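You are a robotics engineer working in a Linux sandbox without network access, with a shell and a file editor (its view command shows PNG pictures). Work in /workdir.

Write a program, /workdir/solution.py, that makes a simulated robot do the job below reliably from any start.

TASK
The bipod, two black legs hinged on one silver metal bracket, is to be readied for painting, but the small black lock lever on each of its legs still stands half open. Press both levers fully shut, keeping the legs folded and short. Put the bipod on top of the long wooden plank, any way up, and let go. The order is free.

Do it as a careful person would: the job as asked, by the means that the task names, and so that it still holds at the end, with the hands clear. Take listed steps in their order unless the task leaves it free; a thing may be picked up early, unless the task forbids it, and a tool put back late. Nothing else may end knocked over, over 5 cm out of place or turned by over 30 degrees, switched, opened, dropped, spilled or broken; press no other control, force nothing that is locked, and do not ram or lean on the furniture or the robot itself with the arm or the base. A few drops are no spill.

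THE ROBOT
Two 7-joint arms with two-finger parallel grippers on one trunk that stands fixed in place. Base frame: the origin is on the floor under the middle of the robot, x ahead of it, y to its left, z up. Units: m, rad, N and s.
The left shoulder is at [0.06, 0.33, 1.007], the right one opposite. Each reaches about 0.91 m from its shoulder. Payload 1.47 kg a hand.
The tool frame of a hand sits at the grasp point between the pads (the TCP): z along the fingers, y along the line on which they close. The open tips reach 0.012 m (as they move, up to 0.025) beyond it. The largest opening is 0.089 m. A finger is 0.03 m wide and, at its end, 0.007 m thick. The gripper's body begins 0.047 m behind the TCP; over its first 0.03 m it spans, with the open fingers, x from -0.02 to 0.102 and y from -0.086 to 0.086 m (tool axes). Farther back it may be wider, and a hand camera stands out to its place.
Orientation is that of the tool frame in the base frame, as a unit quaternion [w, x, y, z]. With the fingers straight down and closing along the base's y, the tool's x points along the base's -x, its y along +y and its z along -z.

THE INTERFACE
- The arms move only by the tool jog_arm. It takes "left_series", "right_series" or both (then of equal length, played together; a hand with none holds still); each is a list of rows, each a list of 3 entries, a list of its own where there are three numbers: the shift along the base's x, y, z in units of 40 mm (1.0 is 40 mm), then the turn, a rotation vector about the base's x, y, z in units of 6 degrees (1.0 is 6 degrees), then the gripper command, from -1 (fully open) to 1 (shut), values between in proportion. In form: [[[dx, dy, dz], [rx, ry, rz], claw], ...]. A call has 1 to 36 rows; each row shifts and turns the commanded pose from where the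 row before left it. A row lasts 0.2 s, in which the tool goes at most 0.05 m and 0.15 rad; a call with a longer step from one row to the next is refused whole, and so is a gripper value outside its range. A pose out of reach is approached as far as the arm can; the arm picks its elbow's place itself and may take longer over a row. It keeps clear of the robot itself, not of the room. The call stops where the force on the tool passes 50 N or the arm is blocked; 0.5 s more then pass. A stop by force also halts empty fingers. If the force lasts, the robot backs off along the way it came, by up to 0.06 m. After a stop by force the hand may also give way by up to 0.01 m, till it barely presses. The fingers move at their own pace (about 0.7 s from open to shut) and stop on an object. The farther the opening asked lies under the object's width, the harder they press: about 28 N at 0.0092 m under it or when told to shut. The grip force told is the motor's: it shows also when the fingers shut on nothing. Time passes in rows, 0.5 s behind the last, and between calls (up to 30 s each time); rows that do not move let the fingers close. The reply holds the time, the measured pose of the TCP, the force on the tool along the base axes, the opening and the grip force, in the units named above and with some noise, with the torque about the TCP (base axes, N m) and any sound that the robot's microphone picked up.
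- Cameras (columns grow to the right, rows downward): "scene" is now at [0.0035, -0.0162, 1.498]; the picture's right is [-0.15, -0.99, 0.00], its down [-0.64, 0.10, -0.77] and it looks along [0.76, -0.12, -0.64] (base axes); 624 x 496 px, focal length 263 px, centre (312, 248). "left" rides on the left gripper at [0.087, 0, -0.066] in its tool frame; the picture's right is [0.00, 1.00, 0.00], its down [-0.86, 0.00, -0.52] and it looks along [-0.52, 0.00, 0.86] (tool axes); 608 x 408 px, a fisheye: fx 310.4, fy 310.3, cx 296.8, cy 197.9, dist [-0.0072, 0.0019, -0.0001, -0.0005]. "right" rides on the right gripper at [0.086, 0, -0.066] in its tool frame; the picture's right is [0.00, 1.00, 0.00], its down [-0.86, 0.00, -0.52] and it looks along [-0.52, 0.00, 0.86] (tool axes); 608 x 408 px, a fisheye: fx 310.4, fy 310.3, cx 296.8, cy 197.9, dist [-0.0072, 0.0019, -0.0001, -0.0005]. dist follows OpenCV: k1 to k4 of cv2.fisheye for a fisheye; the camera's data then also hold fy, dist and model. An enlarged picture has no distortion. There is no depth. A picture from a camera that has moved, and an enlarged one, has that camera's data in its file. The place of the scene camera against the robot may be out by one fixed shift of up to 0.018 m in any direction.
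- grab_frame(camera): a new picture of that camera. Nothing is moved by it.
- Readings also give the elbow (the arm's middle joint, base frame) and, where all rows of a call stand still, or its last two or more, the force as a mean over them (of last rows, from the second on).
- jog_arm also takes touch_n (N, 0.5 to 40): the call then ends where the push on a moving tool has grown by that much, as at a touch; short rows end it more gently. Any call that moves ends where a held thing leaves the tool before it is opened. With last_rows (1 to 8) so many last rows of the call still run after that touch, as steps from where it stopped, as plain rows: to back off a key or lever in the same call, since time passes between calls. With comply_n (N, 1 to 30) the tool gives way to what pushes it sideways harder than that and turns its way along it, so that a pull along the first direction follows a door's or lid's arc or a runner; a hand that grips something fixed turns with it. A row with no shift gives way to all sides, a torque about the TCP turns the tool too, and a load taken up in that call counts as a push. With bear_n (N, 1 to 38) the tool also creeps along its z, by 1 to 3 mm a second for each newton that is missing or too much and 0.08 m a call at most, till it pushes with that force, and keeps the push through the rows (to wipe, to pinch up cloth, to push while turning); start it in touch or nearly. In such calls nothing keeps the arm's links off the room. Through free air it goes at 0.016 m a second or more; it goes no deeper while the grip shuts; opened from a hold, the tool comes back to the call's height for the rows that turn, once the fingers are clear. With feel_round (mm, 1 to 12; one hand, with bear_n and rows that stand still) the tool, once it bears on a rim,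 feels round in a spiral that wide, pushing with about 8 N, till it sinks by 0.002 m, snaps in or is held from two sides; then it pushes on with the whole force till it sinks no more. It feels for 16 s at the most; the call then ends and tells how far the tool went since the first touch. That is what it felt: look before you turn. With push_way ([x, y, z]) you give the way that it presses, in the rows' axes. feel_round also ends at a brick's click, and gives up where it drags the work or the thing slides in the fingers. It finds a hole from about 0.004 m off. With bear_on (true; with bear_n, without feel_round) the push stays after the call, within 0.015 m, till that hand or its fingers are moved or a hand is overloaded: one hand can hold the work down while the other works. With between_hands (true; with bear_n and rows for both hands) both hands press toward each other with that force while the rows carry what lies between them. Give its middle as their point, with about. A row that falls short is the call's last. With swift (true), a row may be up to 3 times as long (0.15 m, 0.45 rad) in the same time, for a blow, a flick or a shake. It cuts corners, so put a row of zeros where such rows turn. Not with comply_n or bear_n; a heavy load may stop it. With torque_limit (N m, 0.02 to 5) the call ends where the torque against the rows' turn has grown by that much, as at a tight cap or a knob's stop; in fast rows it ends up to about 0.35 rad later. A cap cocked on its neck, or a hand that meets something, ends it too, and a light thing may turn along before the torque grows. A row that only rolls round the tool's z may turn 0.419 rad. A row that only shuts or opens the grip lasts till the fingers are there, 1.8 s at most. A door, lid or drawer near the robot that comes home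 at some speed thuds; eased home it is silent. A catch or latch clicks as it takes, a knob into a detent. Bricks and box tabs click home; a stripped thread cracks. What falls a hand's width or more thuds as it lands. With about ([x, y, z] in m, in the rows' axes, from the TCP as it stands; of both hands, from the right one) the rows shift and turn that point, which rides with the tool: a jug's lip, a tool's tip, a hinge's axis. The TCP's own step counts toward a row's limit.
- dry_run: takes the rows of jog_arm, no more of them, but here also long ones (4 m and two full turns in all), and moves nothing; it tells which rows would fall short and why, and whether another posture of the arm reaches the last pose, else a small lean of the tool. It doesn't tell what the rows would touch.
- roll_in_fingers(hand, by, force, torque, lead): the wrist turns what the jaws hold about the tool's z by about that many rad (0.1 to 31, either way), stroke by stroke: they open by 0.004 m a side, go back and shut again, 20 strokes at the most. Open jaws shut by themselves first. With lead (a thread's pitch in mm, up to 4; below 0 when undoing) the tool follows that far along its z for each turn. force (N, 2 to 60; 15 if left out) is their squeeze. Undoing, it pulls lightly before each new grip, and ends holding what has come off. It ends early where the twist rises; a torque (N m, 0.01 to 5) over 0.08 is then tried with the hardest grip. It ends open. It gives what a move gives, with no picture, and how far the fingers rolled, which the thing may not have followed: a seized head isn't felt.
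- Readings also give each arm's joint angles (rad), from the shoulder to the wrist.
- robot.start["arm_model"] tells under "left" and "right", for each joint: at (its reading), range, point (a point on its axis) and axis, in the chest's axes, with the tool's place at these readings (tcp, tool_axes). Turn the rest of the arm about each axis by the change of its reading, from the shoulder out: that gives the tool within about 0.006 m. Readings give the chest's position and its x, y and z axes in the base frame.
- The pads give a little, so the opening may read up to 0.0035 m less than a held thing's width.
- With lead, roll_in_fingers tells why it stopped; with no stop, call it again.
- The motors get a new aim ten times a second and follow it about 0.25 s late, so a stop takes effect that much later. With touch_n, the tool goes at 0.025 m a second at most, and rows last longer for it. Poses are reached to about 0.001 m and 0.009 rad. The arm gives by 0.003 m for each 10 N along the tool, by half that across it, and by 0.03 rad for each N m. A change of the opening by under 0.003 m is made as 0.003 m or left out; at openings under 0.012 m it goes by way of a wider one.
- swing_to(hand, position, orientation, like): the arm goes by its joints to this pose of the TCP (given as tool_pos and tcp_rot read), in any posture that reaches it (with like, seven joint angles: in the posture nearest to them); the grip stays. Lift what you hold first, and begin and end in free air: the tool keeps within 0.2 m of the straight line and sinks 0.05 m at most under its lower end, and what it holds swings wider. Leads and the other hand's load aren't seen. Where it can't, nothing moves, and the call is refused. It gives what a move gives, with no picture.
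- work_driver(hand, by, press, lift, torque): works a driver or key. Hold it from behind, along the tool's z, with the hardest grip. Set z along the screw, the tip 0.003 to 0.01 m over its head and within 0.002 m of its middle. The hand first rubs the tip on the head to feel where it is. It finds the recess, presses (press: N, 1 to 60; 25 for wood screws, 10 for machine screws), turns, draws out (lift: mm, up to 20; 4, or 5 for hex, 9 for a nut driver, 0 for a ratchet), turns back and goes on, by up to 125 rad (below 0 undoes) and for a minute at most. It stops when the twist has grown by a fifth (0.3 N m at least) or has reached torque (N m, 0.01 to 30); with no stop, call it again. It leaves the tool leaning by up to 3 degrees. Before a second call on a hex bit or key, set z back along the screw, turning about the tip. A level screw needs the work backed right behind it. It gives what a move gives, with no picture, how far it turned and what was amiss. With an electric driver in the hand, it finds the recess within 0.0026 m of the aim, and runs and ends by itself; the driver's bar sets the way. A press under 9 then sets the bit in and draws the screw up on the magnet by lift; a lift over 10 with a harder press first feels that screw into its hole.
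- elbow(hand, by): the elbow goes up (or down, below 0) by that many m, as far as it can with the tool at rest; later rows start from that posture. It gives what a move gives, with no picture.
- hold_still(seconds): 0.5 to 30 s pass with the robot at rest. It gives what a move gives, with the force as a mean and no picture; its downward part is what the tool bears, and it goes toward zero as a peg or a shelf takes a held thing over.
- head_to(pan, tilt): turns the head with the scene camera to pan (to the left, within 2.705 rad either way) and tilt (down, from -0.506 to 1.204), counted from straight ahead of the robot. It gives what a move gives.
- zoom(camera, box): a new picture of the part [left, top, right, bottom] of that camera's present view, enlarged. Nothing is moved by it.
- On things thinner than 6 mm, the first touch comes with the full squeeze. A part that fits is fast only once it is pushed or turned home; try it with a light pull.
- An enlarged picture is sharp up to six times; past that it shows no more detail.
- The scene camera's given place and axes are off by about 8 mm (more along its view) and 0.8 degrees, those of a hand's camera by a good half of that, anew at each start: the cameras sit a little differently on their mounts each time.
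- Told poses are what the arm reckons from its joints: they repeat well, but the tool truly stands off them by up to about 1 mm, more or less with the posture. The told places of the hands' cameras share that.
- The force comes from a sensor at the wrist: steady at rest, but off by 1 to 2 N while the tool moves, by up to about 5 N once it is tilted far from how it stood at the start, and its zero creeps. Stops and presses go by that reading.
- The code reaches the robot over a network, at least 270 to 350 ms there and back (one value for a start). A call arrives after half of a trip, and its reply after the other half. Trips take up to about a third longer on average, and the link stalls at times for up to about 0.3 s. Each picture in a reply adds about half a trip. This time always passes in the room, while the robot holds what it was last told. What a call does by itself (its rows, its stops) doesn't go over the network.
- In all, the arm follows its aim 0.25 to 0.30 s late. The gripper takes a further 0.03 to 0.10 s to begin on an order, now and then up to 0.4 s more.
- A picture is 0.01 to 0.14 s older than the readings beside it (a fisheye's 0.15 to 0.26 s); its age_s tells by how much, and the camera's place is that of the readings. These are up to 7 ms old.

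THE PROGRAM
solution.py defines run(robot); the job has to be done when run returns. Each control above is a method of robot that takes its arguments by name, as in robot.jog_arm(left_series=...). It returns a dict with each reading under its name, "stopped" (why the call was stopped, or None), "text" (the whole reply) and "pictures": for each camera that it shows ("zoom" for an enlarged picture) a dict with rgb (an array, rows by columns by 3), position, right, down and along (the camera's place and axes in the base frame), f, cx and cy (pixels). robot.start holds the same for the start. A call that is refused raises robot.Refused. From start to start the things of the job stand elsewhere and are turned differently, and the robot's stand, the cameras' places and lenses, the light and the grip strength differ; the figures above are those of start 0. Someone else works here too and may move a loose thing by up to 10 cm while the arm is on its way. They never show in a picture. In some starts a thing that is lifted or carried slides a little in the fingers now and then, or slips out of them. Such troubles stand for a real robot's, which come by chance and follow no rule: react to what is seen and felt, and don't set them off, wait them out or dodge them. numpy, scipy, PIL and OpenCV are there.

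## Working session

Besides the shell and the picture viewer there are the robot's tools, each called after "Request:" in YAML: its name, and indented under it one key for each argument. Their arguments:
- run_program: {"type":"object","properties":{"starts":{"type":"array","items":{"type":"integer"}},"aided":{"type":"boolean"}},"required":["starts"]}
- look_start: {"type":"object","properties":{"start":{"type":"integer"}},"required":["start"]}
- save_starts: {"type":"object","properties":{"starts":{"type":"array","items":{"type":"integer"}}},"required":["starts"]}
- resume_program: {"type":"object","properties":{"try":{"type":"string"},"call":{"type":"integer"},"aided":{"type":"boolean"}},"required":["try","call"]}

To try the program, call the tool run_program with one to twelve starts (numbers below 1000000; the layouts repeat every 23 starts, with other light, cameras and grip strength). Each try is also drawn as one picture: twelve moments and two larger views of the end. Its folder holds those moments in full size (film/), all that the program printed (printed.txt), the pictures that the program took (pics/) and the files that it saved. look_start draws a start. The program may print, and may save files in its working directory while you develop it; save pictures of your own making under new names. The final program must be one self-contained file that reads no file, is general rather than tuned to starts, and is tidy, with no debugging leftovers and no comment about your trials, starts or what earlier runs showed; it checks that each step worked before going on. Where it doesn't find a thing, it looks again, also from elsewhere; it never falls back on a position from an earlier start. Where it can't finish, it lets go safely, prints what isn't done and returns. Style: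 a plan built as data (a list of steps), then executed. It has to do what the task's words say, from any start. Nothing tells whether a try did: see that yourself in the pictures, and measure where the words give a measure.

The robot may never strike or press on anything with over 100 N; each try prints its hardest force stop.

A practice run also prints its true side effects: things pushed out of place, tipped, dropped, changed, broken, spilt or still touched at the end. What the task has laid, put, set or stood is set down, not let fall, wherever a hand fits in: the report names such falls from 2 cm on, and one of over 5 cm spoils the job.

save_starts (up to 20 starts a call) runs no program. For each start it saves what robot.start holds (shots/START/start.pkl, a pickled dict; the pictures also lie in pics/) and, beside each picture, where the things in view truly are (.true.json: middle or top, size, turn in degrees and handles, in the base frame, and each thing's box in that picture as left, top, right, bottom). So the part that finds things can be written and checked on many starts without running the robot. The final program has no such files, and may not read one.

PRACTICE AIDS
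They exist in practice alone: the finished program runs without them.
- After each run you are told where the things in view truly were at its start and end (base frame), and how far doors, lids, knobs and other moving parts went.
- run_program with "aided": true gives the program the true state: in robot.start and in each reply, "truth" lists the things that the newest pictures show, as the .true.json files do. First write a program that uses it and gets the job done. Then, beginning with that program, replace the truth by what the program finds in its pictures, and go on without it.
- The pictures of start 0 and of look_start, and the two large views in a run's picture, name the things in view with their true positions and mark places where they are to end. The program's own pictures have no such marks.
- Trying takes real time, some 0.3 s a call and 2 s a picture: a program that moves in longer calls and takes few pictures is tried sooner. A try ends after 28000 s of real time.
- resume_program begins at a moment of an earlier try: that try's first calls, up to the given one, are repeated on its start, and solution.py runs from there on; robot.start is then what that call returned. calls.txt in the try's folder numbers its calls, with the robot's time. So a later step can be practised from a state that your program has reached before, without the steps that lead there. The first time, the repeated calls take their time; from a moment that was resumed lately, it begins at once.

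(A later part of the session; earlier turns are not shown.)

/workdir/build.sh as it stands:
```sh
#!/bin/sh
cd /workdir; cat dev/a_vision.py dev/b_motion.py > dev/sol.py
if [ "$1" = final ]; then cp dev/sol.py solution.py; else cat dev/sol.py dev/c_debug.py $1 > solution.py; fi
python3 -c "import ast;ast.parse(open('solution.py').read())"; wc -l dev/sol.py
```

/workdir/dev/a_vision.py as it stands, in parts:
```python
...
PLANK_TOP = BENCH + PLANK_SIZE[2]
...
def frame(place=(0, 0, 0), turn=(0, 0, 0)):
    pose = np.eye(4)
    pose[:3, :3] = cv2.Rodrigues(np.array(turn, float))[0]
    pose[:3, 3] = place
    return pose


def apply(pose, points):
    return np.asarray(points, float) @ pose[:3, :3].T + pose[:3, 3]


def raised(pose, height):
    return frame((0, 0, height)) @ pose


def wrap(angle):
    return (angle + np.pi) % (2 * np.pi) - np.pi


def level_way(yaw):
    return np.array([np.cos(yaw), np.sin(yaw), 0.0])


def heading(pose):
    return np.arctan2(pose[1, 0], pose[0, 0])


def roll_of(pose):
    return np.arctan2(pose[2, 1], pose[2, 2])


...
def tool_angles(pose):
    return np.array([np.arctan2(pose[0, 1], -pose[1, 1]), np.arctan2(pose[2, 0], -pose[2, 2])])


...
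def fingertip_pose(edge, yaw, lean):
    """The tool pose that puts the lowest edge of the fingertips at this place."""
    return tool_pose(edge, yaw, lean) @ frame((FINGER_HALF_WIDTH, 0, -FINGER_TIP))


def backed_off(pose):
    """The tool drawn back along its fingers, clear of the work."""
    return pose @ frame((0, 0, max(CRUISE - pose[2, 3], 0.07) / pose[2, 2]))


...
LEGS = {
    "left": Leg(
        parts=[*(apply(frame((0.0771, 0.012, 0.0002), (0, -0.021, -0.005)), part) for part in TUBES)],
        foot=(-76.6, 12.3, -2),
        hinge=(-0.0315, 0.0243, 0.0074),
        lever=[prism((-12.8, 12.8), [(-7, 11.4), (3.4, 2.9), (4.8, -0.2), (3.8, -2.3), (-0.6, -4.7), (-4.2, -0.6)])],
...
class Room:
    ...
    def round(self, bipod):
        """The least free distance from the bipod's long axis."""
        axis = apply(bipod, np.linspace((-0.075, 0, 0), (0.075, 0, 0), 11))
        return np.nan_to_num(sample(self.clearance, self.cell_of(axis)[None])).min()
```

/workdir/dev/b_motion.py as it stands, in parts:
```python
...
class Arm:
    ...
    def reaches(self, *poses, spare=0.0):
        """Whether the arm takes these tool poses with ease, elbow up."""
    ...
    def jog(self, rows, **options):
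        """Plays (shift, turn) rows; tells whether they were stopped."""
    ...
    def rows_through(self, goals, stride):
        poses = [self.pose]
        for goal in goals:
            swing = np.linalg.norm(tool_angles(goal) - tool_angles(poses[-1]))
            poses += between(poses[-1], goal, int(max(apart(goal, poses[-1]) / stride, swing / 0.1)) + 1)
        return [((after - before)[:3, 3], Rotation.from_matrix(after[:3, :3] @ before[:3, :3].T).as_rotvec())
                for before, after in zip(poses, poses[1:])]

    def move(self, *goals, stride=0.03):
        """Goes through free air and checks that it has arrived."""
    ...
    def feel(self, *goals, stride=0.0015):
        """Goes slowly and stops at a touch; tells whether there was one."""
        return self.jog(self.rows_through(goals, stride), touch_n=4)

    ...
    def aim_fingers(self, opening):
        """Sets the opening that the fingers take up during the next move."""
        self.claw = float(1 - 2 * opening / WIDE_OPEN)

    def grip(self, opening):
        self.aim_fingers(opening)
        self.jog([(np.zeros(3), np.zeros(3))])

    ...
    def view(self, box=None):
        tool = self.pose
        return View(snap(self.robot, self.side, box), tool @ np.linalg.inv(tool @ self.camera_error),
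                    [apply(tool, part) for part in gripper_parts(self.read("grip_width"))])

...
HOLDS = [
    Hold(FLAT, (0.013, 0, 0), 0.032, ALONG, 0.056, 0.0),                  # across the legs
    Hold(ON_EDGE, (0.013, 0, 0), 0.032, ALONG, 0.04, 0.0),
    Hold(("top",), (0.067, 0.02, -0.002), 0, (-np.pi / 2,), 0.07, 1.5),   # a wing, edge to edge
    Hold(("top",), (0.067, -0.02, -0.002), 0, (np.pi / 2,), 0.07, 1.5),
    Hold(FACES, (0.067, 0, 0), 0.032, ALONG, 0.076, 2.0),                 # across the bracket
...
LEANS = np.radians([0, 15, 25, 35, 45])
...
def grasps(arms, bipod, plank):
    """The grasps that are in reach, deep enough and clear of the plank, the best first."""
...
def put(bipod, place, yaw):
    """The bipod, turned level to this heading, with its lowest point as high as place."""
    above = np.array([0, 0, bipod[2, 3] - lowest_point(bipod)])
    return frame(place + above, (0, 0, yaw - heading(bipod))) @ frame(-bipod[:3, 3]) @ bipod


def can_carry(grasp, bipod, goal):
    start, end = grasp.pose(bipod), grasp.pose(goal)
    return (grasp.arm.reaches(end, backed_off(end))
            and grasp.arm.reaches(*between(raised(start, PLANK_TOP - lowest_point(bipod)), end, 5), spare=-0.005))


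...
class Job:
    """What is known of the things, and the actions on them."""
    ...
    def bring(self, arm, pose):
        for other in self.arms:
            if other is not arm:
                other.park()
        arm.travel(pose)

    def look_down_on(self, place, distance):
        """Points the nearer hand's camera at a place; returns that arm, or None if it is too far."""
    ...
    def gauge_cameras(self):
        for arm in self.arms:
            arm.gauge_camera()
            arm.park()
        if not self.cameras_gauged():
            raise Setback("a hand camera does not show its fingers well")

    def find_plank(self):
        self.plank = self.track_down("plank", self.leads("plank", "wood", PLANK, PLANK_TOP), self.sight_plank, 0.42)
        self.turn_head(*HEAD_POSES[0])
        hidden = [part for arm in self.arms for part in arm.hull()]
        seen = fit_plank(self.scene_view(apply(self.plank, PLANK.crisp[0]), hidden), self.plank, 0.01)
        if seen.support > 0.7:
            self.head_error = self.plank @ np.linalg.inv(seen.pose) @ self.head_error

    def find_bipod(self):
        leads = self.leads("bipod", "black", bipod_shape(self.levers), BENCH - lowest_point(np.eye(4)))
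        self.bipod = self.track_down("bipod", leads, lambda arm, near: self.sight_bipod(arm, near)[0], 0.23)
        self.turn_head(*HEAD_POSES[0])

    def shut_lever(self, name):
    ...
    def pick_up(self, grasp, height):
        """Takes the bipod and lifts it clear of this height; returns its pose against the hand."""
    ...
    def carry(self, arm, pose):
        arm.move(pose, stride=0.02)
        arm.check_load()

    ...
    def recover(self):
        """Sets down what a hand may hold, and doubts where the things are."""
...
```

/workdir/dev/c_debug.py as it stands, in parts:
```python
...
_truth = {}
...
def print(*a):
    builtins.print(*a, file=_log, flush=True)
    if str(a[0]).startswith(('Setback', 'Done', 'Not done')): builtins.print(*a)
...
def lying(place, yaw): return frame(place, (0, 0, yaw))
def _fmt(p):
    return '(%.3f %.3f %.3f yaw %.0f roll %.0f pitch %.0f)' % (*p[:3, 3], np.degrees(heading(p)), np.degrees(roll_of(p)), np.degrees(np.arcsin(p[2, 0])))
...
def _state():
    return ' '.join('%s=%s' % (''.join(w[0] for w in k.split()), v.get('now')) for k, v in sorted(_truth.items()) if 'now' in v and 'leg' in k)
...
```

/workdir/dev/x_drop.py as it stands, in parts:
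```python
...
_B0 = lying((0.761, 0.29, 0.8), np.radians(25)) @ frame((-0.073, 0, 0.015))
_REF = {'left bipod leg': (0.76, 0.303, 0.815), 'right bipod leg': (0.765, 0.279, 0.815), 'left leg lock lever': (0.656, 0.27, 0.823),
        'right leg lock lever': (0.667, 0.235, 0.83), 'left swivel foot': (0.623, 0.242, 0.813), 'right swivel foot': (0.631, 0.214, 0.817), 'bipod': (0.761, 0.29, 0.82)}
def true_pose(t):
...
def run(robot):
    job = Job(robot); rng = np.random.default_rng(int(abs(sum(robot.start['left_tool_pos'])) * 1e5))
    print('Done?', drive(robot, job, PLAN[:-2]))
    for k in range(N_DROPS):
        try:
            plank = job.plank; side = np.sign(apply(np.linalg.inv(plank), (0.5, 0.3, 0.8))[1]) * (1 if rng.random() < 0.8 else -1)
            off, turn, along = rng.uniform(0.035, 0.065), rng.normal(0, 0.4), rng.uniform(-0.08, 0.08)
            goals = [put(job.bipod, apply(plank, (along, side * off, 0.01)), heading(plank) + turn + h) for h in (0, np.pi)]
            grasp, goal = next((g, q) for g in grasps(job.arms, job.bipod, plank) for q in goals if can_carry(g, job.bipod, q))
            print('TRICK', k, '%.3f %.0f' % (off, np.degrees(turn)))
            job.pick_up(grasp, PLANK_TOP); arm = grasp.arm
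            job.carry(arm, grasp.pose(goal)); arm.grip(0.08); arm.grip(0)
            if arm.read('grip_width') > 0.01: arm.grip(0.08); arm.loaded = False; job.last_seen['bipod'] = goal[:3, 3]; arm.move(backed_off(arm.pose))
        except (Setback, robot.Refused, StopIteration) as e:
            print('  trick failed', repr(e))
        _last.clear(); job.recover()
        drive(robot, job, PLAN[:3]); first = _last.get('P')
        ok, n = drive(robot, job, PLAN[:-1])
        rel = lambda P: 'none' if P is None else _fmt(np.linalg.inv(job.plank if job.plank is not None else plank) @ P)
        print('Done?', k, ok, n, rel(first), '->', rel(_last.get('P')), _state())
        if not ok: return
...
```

```bash
cd /workdir && for s in 32 28; do echo "=== $s"; awk '/TRICK/{buf=""} {buf=buf"\n"$0} END{print buf}' runs/014_start$s/debug.txt | grep -v '^    t\|plank (\|Step: find the plank' | cut -c1-150 | sed 's/lbl=.*//' | tail -52; done
```

```text
=== 32
Step: find the bipod
   fits [0.56, 0.43, 0.33, 0.26, 0.21, 0.19] (0.510 -0.232 0.815 yaw 73 roll 0 pitch -0)
   fits [0.6, 0.34, 0.23] (0.510 -0.233 0.815 yaw 73 roll 0 pitch -0)
   fits [0.56, 0.43, 0.42, 0.41, 0.39, 0.37] (0.510 -0.232 0.815 yaw 73 roll 0 pitch -0)
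   fits [0.6, 0.49, 0.38, 0.37, 0.36, 0.35] (0.510 -0.233 0.815 yaw 73 roll 0 pitch -0)
  sight 25 true on plank axes (0.058 0.083 -0.024 yaw 6 roll 0 pitch 1) seen off 2.0 mm 1 deg 
Step: lay the bipod on the plank
  grasp right 2 -90 0 0.004 height 0.8380000000000001
   fits [0.53, 0.31, 0.28, 0.26, 0.11, 0.06] (0.511 -0.231 0.815 yaw 74 roll 0 pitch -0)
   fits [0.48, 0.29, 0.06] (0.511 -0.232 0.815 yaw 74 roll 0 pitch -0)
   fits [0.53, 0.49, 0.4, 0.39, 0.38, 0.36] (0.511 -0.231 0.815 yaw 74 roll 0 pitch -0)
   fits [0.48, 0.47, 0.43, 0.39, 0.39, 0.35] (0.527 -0.219 0.839 yaw 69 roll 171 pitch 18)
  sight 26 true on plank axes (0.058 0.083 -0.024 yaw 6 roll 0 pitch 1) seen off 33.1 mm 170 deg 
Setback: the bipod no longer lies as it did
   fits [0.99, 0.99, 0.83, 0.83] (0.565 -0.320 0.838 yaw 67 roll 0 pitch 0)
Step: find the bipod
   fits [0.56, 0.46, 0.32, 0.29, 0.25, 0.18] (0.510 -0.232 0.815 yaw 73 roll 0 pitch -0)
   fits [0.6, 0.39, 0.23] (0.510 -0.233 0.815 yaw 73 roll 0 pitch -0)
   fits [0.56, 0.52, 0.46, 0.42, 0.41, 0.38] (0.510 -0.232 0.815 yaw 73 roll 0 pitch -0)
   fits [0.6, 0.54, 0.38, 0.36, 0.35, 0.34] (0.510 -0.233 0.815 yaw 73 roll 0 pitch -0)
  sight 27 true on plank axes (0.059 0.083 -0.024 yaw 6 roll 0 pitch 1) seen off 2.1 mm 1 deg 
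Step: lay the bipod on the plank
  grasp right 2 -90 0 0.004 height 0.8380000000000001
   fits [0.51, 0.3, 0.28, 0.26, 0.11, 0.07] (0.511 -0.231 0.815 yaw 74 roll 0 pitch -0)
   fits [0.47, 0.29, 0.04] (0.511 -0.232 0.815 yaw 74 roll 0 pitch -0)
   fits [0.51, 0.48, 0.4, 0.38, 0.37, 0.35] (0.511 -0.231 0.815 yaw 74 roll 0 pitch -0)
   fits [0.48, 0.47, 0.43, 0.37, 0.36, 0.35] (0.528 -0.219 0.840 yaw 69 roll 171 pitch 19)
  sight 28 true on plank axes (0.059 0.083 -0.024 yaw 6 roll 0 pitch 1) seen off 34.2 mm 171 deg 
Setback: the bipod no longer lies as it did
   fits [0.99, 0.99, 0.82, 0.82] (0.565 -0.320 0.838 yaw 67 roll 0 pitch 0)
Step: find the bipod
   fits [0.58, 0.46, 0.34, 0.26, 0.22, 0.19] (0.510 -0.232 0.815 yaw 73 roll 0 pitch -0)
   fits [0.6, 0.35, 0.25] (0.510 -0.233 0.815 yaw 73 roll 0 pitch -0)
   fits [0.58, 0.46, 0.41, 0.4, 0.38, 0.37] (0.510 -0.232 0.815 yaw 73 roll 0 pitch -0)
   fits [0.6, 0.36, 0.36, 0.35, 0.35, 0.33] (0.510 -0.233 0.815 yaw 73 roll 0 pitch -0)
  sight 29 true on plank axes (0.058 0.083 -0.024 yaw 6 roll 0 pitch 1) seen off 2.0 mm 1 deg 
Step: lay the bipod on the plank
  grasp right 2 -90 0 0.004 height 0.8380000000000001
   fits [0.53, 0.3, 0.28, 0.26, 0.11, 0.08] (0.512 -0.231 0.815 yaw 74 roll 0 pitch -0)
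   fits [0.46, 0.29, 0.07] (0.511 -0.231 0.815 yaw 74 roll 0 pitch -0)
   fits [0.53, 0.5, 0.39, 0.36, 0.36, 0.33] (0.512 -0.231 0.815 yaw 74 roll 0 pitch -0)
   fits [0.49, 0.47, 0.43, 0.38, 0.38, 0.35] (0.528 -0.220 0.840 yaw 69 roll 172 pitch 18)
  sight 30 true on plank axes (0.058 0.083 -0.024 yaw 6 roll 0 pitch 1) seen off 33.6 mm 171 deg 
Setback: the bipod no longer lies as it did
   fits [0.99, 0.99, 0.81, 0.81] (0.565 -0.320 0.838 yaw 67 roll 0 pitch 0)
Step: find the bipod
   fits [0.56, 0.44, 0.34, 0.26, 0.22, 0.2] (0.510 -0.232 0.815 yaw 73 roll 0 pitch -0)
   fits [0.6, 0.35, 0.23] (0.510 -0.233 0.815 yaw 73 roll 0 pitch -0)
   fits [0.56, 0.44, 0.42, 0.41, 0.39, 0.35] (0.510 -0.232 0.815 yaw 73 roll 0 pitch -0)
   fits [0.6, 0.48, 0.36, 0.36, 0.36, 0.34] (0.510 -0.233 0.815 yaw 73 roll 0 pitch -0)
  sight 31 true on plank axes (0.059 0.083 -0.024 yaw 6 roll 0 pitch 1) seen off 2.1 mm 1 deg 
Done? 3 False 5 (0.059 0.083 -0.024 yaw 6 roll 0 pitch 1) -> (0.059 0.083 -0.024 yaw 6 roll 0 pitch 1) 
=== 28
  sight 17 true on plank axes (0.067 -0.080 -0.023 yaw -5 roll -2 pitch 1) seen off 44.4 mm 162 deg 
   fits [0.42, 0.29, 0.27, 0.2, 0.19, 0.17] (0.563 -0.226 0.815 yaw 111 roll -0 pitch 0)
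   fits [0.53, 0.38, 0.11] (0.563 -0.227 0.815 yaw 111 roll -0 pitch 0)
   fits [0.42, 0.38, 0.29, 0.28, 0.27, 0.27] (0.563 -0.226 0.815 yaw 111 roll -0 pitch 0)
   fits [0.54, 0.47, 0.38, 0.3, 0.25, 0.25] (0.563 -0.227 0.815 yaw 112 roll -0 pitch 0)
  sight 18 true on plank axes (0.067 -0.080 -0.023 yaw -5 roll -2 pitch 1) seen off 1.1 mm 2 deg 
Step: lay the bipod on the plank
  grasp right 2 -90 0 0.04 height 0.8380000000000001
   fits [0.43, 0.31, 0.31, 0.3, 0.24, 0.2] (0.563 -0.226 0.815 yaw 112 roll -0 pitch 0)
   fits [0.46, 0.22, 0.2] (0.563 -0.227 0.815 yaw 111 roll -0 pitch -0)
   fits [0.5, 0.43, 0.43, 0.42, 0.37, 0.36] (0.565 -0.219 0.827 yaw 108 roll -6 pitch 8)
   fits [0.43, 0.41, 0.41, 0.39, 0.38, 0.33] (0.591 -0.272 0.850 yaw -65 roll -159 pitch -11)
  sight 19 true on plank axes (0.067 -0.080 -0.023 yaw -5 roll -2 pitch 1) seen None 
Setback: the bipod is not to be seen where it was
   fits [1.0, 1.0, 0.71, 0.71] (0.523 -0.322 0.838 yaw 117 roll 0 pitch 0)
Step: find the bipod
   fits [0.37, 0.33, 0.29, 0.24, 0.21, 0.17] (0.564 -0.226 0.815 yaw 111 roll -0 pitch 0)
   fits [0.49, 0.37, 0.18] (0.563 -0.227 0.815 yaw 111 roll -0 pitch -0)
   fits [0.37, 0.33, 0.33, 0.33, 0.29, 0.26] (0.564 -0.226 0.815 yaw 111 roll -0 pitch 0)
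   fits [0.49, 0.44, 0.37, 0.29, 0.22, 0.21] (0.563 -0.227 0.815 yaw 111 roll -0 pitch -0)
  sight 20 true on plank axes (0.067 -0.080 -0.023 yaw -5 roll -2 pitch 1) seen off 1.0 mm 2 deg 
Step: lay the bipod on the plank
  grasp right 2 -90 0 0.04 height 0.8380000000000001
   fits [0.35, 0.31, 0.3, 0.22, 0.22, 0.17] (0.563 -0.226 0.815 yaw 111 roll -0 pitch 0)
   fits [0.41, 0.22, 0.04] (0.563 -0.227 0.815 yaw 111 roll -0 pitch -0)
   fits [0.42, 0.41, 0.41, 0.38, 0.37, 0.36] (0.565 -0.218 0.830 yaw 108 roll -8 pitch 10)
   fits [0.45, 0.41, 0.39, 0.36, 0.36, 0.33] (0.563 -0.227 0.815 yaw 112 roll -0 pitch -0)
  sight 21 true on plank axes (0.067 -0.080 -0.023 yaw -5 roll -2 pitch 1) seen None 
Setback: the bipod is not to be seen where it was
   fits [1.0, 1.0, 0.71, 0.71] (0.523 -0.322 0.838 yaw 117 roll 0 pitch 0)
Step: find the bipod
   fits [0.38, 0.34, 0.28, 0.23, 0.18, 0.18] (0.563 -0.227 0.815 yaw 111 roll -0 pitch -0)
   fits [0.49, 0.36, 0.17] (0.563 -0.227 0.815 yaw 111 roll -0 pitch 0)
   fits [0.38, 0.34, 0.34, 0.32, 0.31, 0.28] (0.563 -0.227 0.815 yaw 111 roll -0 pitch -0)
   fits [0.5, 0.39, 0.38, 0.25, 0.23, 0.2] (0.563 -0.227 0.815 yaw 111 roll -0 pitch 0)
  sight 22 true on plank axes (0.067 -0.080 -0.023 yaw -5 roll -2 pitch 1) seen off 1.1 mm 2 deg 
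Step: lay the bipod on the plank
  grasp right 2 -90 0 0.04 height 0.8380000000000001
   fits [0.41, 0.38, 0.29, 0.23, 0.21, 0.11] (0.563 -0.227 0.815 yaw 112 roll -0 pitch 0)
   fits [0.44, 0.24, 0.23] (0.563 -0.227 0.815 yaw 111 roll -0 pitch 0)
   fits [0.49, 0.41, 0.4, 0.38, 0.38, 0.37] (0.565 -0.219 0.829 yaw 107 roll -7 pitch 10)
   fits [0.48, 0.44, 0.41, 0.39, 0.33, 0.33] (0.560 -0.217 0.845 yaw -59 roll -169 pitch 26)
  sight 23 true on plank axes (0.067 -0.080 -0.023 yaw -5 roll -2 pitch 1) seen off 32.8 mm 155 deg 
Setback: the bipod no longer lies as it did
   fits [1.0, 1.0, 0.71, 0.71] (0.523 -0.322 0.838 yaw 117 roll 0 pitch 0)
Step: find the bipod
   fits [0.37, 0.27, 0.23, 0.19, 0.18, 0.16] (0.563 -0.226 0.815 yaw 111 roll -0 pitch -0)
   fits [0.51, 0.39, 0.17] (0.563 -0.227 0.815 yaw 111 roll -0 pitch 0)
   fits [0.37, 0.35, 0.32, 0.32, 0.29, 0.27] (0.563 -0.226 0.815 yaw 111 roll -0 pitch -0)
   fits [0.5, 0.38, 0.31, 0.31, 0.21, 0.2] (0.563 -0.227 0.815 yaw 111 roll -0 pitch 0)
  sight 24 true on plank axes (0.067 -0.080 -0.023 yaw -5 roll -2 pitch 1) seen off 1.2 mm 2 deg 
Done? 1 False 5 (0.052 -0.076 -0.023 yaw -3 roll -2 pitch 1) -> (0.067 -0.079 -0.023 yaw -5 roll -2 pitch 1) 
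```

```bash
cd /workdir && ls runs/014_start32/pics | tail -12; ls runs/014_start28/pics | tail -8; ls runs/014_start*/sight*.pkl | wc -l; cat > dev/mont.py <<'E'
import sys, cv2, numpy as np
out=sys.argv[1]; ims=[cv2.imread(p) for p in sys.argv[2:]]
ims=[cv2.resize(i,(int(i.shape[1]*420/i.shape[0]),420)) for i in ims]
rows=[];cur=[]
for i in ims:
    if sum(c.shape[1] for c in cur)+i.shape[1]>1700: rows.append(cur);cur=[]
    cur.append(i)
rows.append(cur)
W=max(sum(c.shape[1] for c in r) for r in rows)
cv2.imwrite(out,np.vstack([np.pad(np.hstack(r),((0,0),(0,W-sum(c.shape[1] for c in r)),(0,0))) for r in rows]))
E
python3 dev/mont.py /tmp/m.png $(for s in 32 28 46 48 50; do ls runs/014_start$s/pics/*zoom*.png | tail -5 | sed -n '1p;5p'; done)
```

```text
277_right.json
277_right.png
278_scene.json
278_scene.png
279_zoom.json
279_zoom.png
281_right.json
281_right.png
282_zoom.json
282_zoom.png
283_zoom.json
283_zoom.png
217_zoom.json
217_zoom.png
219_right.json
219_right.png
220_zoom.json
220_zoom.png
221_zoom.json
221_zoom.png
65
```

View /tmp/m.png

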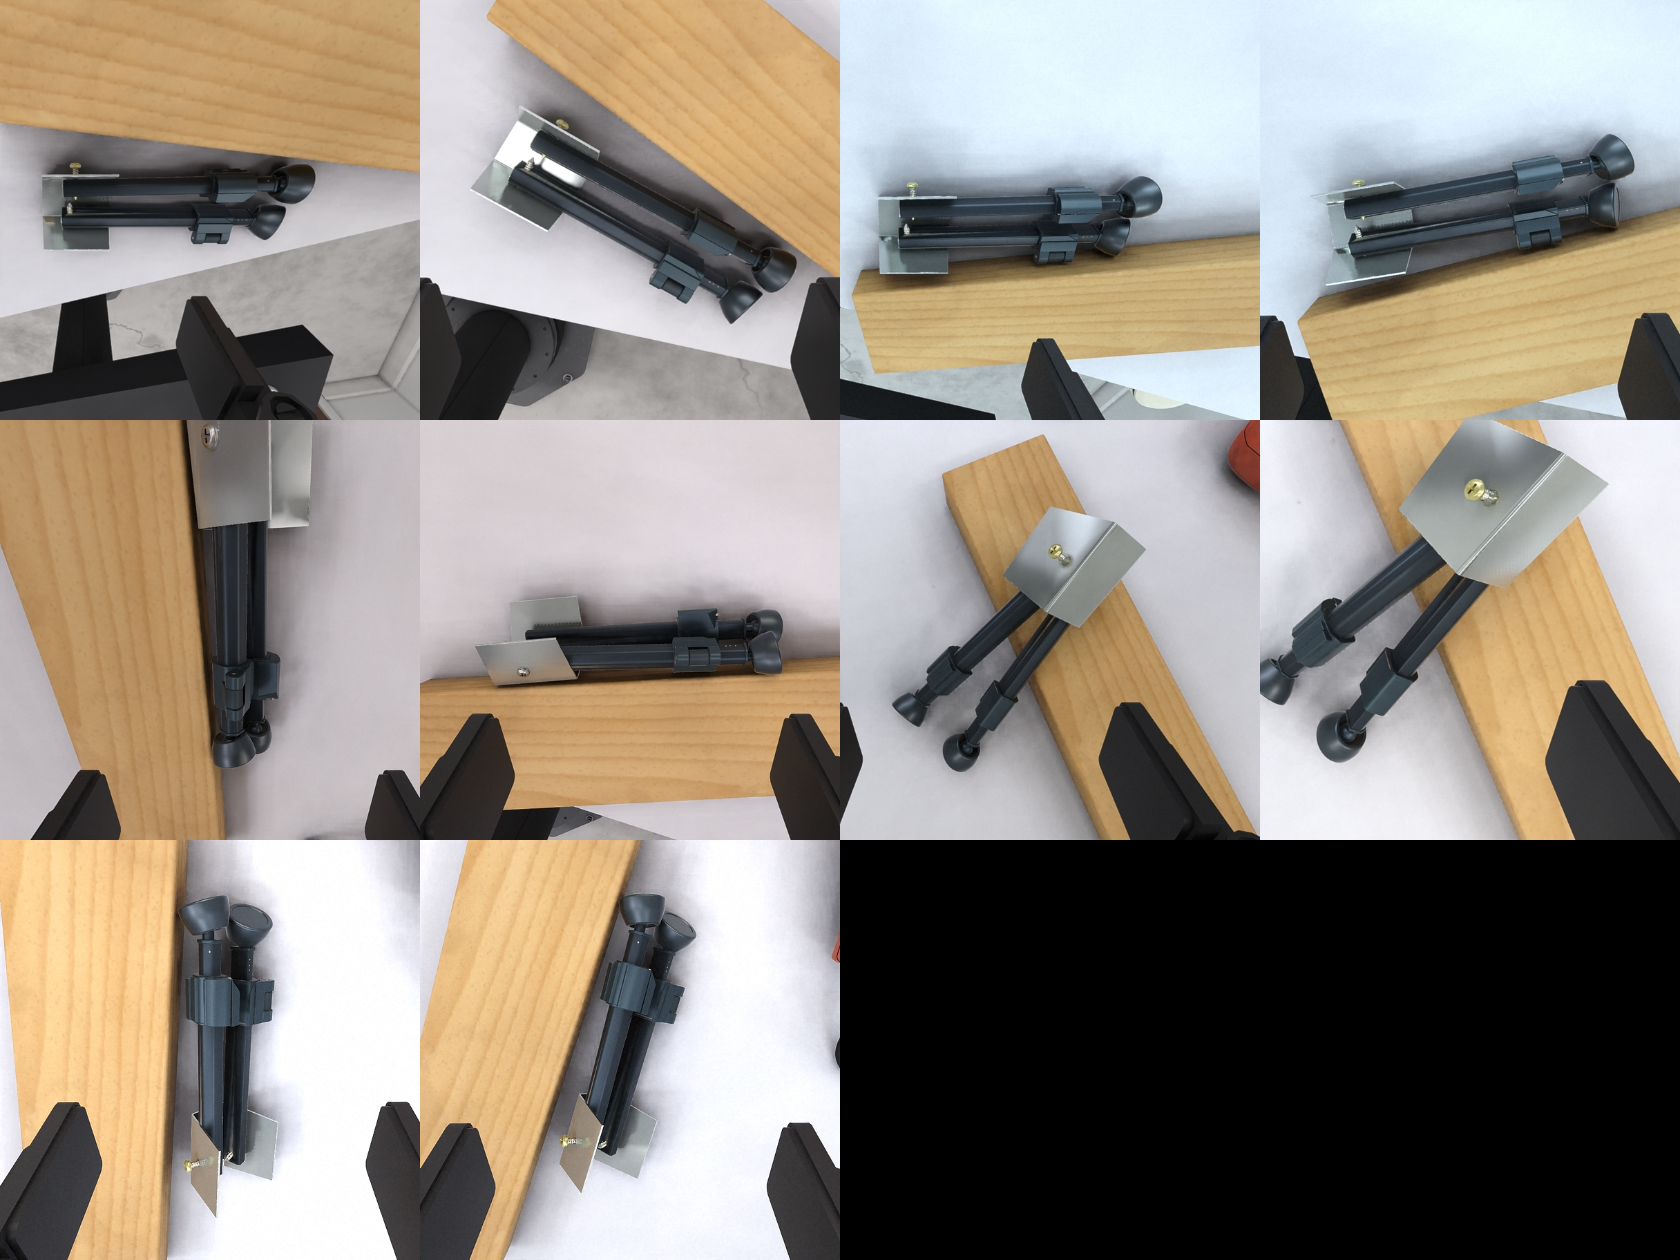

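```bash
cd /workdir && cp dev/a_vision.py dev/a_vision_v1.py && cp dev/b_motion.py dev/b_motion_v1.py && cat > dev/x_rake.py <<'E'


# ======== experiment: drop at the plank's edge, record three views, drag clear, all by the true state
import pickle
_B0 = lying((0.761, 0.29, 0.8), np.radians(25)) @ frame((-0.073, 0, 0.015))
_REF = {'left bipod leg': (0.76, 0.303, 0.815), 'right bipod leg': (0.765, 0.279, 0.815), 'left leg lock lever': (0.656, 0.27, 0.823),
        'right leg lock lever': (0.667, 0.235, 0.83), 'left swivel foot': (0.623, 0.242, 0.813), 'right swivel foot': (0.631, 0.214, 0.817), 'bipod': (0.761, 0.29, 0.82)}
def true_pose(t):
    names = [k for k in _REF if k in t]
    if len(names) < 4: return None
    a = apply(np.linalg.inv(_B0), [_REF[k] for k in names]); b = np.array([t[k].get('pivot', t[k]['centre']) for k in names])
    R = Rotation.align_vectors(b - b.mean(0), a - a.mean(0))[0].as_matrix(); P = np.eye(4); P[:3, :3] = R; P[:3, 3] = b.mean(0) - R @ a.mean(0)
    return P
_n = [0]
def study(job, place):
    for k in _REF: _truth.pop(k, None)
    arm = job.look_down_on(place, 0.25); arm.view(); P = true_pose(_truth)
    if P is None:
        arm = job.look_down_on(np.array(_truth['bipod']['centre']), 0.23); arm.view(); P = true_pose(_truth)
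    arm = job.look_down_on(P[:3, 3] + np.r_[np.random.uniform(-0.02, 0.02, 2), 0], 0.23); first = arm.pose; shots = []
    for side in (0, 0.08, -0.08):
        if side: arm.move(frame(apply(frame(turn=(0, 0, tool_angles(first)[0])), (-0.06, side, 0))) @ first)
        wide = arm.view(); tool = arm.pose
        shots.append(dict(wide=wide.picture, tool=tool, corr=tool @ np.linalg.inv(tool @ arm.camera_error)))
    P = true_pose(_truth); _n[0] += 1
    pickle.dump(dict(shots=shots, pose=P, truth=dict(_truth), plank=job.plank), open('study%02d.pkl' % _n[0], 'wb'))
    job.bipod = P
    return _fmt(np.linalg.inv(job.plank) @ P)
Job.confirm_bipod = lambda self, arm: None
HOLDS[:] = HOLDS[:2]
def good(job):
    r = abs(wrap(4 * roll_of(job.bipod)) / 4)
    return grasps(job.arms, job.bipod, job.plank) if r < 0.45 else []
def drag(job):
    B, plank = job.bipod, job.plank
    local = apply(np.linalg.inv(plank), B[:3, 3]); away = plank[:3, 1] * np.sign(local[1])
    point = apply(B, (0.013, 0, 0))
    for lean, arm, turn in product(LEANS, job.arms, (0, np.pi, np.pi / 2, -np.pi / 2)):
        pose = fingertip_pose(point - 0.015 * level_way(heading(B) + turn) * (lean == 0), heading(B) + turn, lean)
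        if arm.reaches(pose, backed_off(pose), frame(0.035 * away) @ pose): break
    job.bring(arm, backed_off(pose)); arm.aim_fingers(0); arm.move(backed_off(raised(pose, 0.03)))
    arm.feel(raised(pose, 0.03), stride=0.005); arm.feel(raised(pose, -0.003))
    print('  touch at %.3f over the axis' % (arm.pose[2, 3] - pose[2, 3]))
    arm.jog(arm.rows_through([frame(0.035 * away) @ arm.pose], 0.003), bear_n=4, push_way=[0, 0, -1])
    arm.move(backed_off(arm.pose))
    return B[:3, 3] + 0.03 * away, (round(np.degrees(lean)), round(np.degrees(turn)))
def run(robot):
    job = Job(robot); rng = np.random.default_rng(int(abs(sum(robot.start['left_tool_pos'])) * 1e5))
    job.gauge_cameras(); job.find_plank(); job.find_bipod(); plank = job.plank
    Job.confirm_bipod = _confirm
    for name in LEGS: job.shut_lever(name)
    Job.confirm_bipod = lambda self, arm: None
    for k in range(N_DROPS):
        try:
            side = np.sign(apply(np.linalg.inv(plank), (0.66, 0.3, 0.8))[1])
            off, turn, along = rng.uniform(0.038, 0.062), rng.normal(0, 0.2), rng.uniform(-0.06, 0.06)
            goals = [put(job.bipod, apply(plank, (along, side * off, 0.01)), heading(plank) + turn + h) for h in rng.permutation([0, np.pi])]
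            grasp, goal = next((g, q) for g in grasps(job.arms, job.bipod, plank) for q in goals if can_carry(g, job.bipod, q))
            job.pick_up(grasp, PLANK_TOP); arm = grasp.arm
            job.carry(arm, grasp.pose(goal)); arm.grip(0.08); arm.loaded = False; arm.move(backed_off(arm.pose)); place = goal[:3, 3]
        except (Setback, robot.Refused, StopIteration) as e:
            print('  trick failed', repr(e)); job.recover(); job.plank = plank; place = job.last_seen['bipod']
        print('Done? drop', k, study(job, place), _state().replace('lilt=', '').replace('rilt=', ''))
        for _ in range(3):
            if good(job): break
            place, how = drag(job)
            print('Done?   drag', how, study(job, place), _state().replace('lilt=', '').replace('rilt=', ''))
N_DROPS = 6
E
sed -i 's/^Job.confirm_bipod = lambda self, arm: None$/_confirm = Job.confirm_bipod/' dev/x_rake.py && ./build.sh dev/x_rake.py
```

```text
1081 dev/sol.py
```

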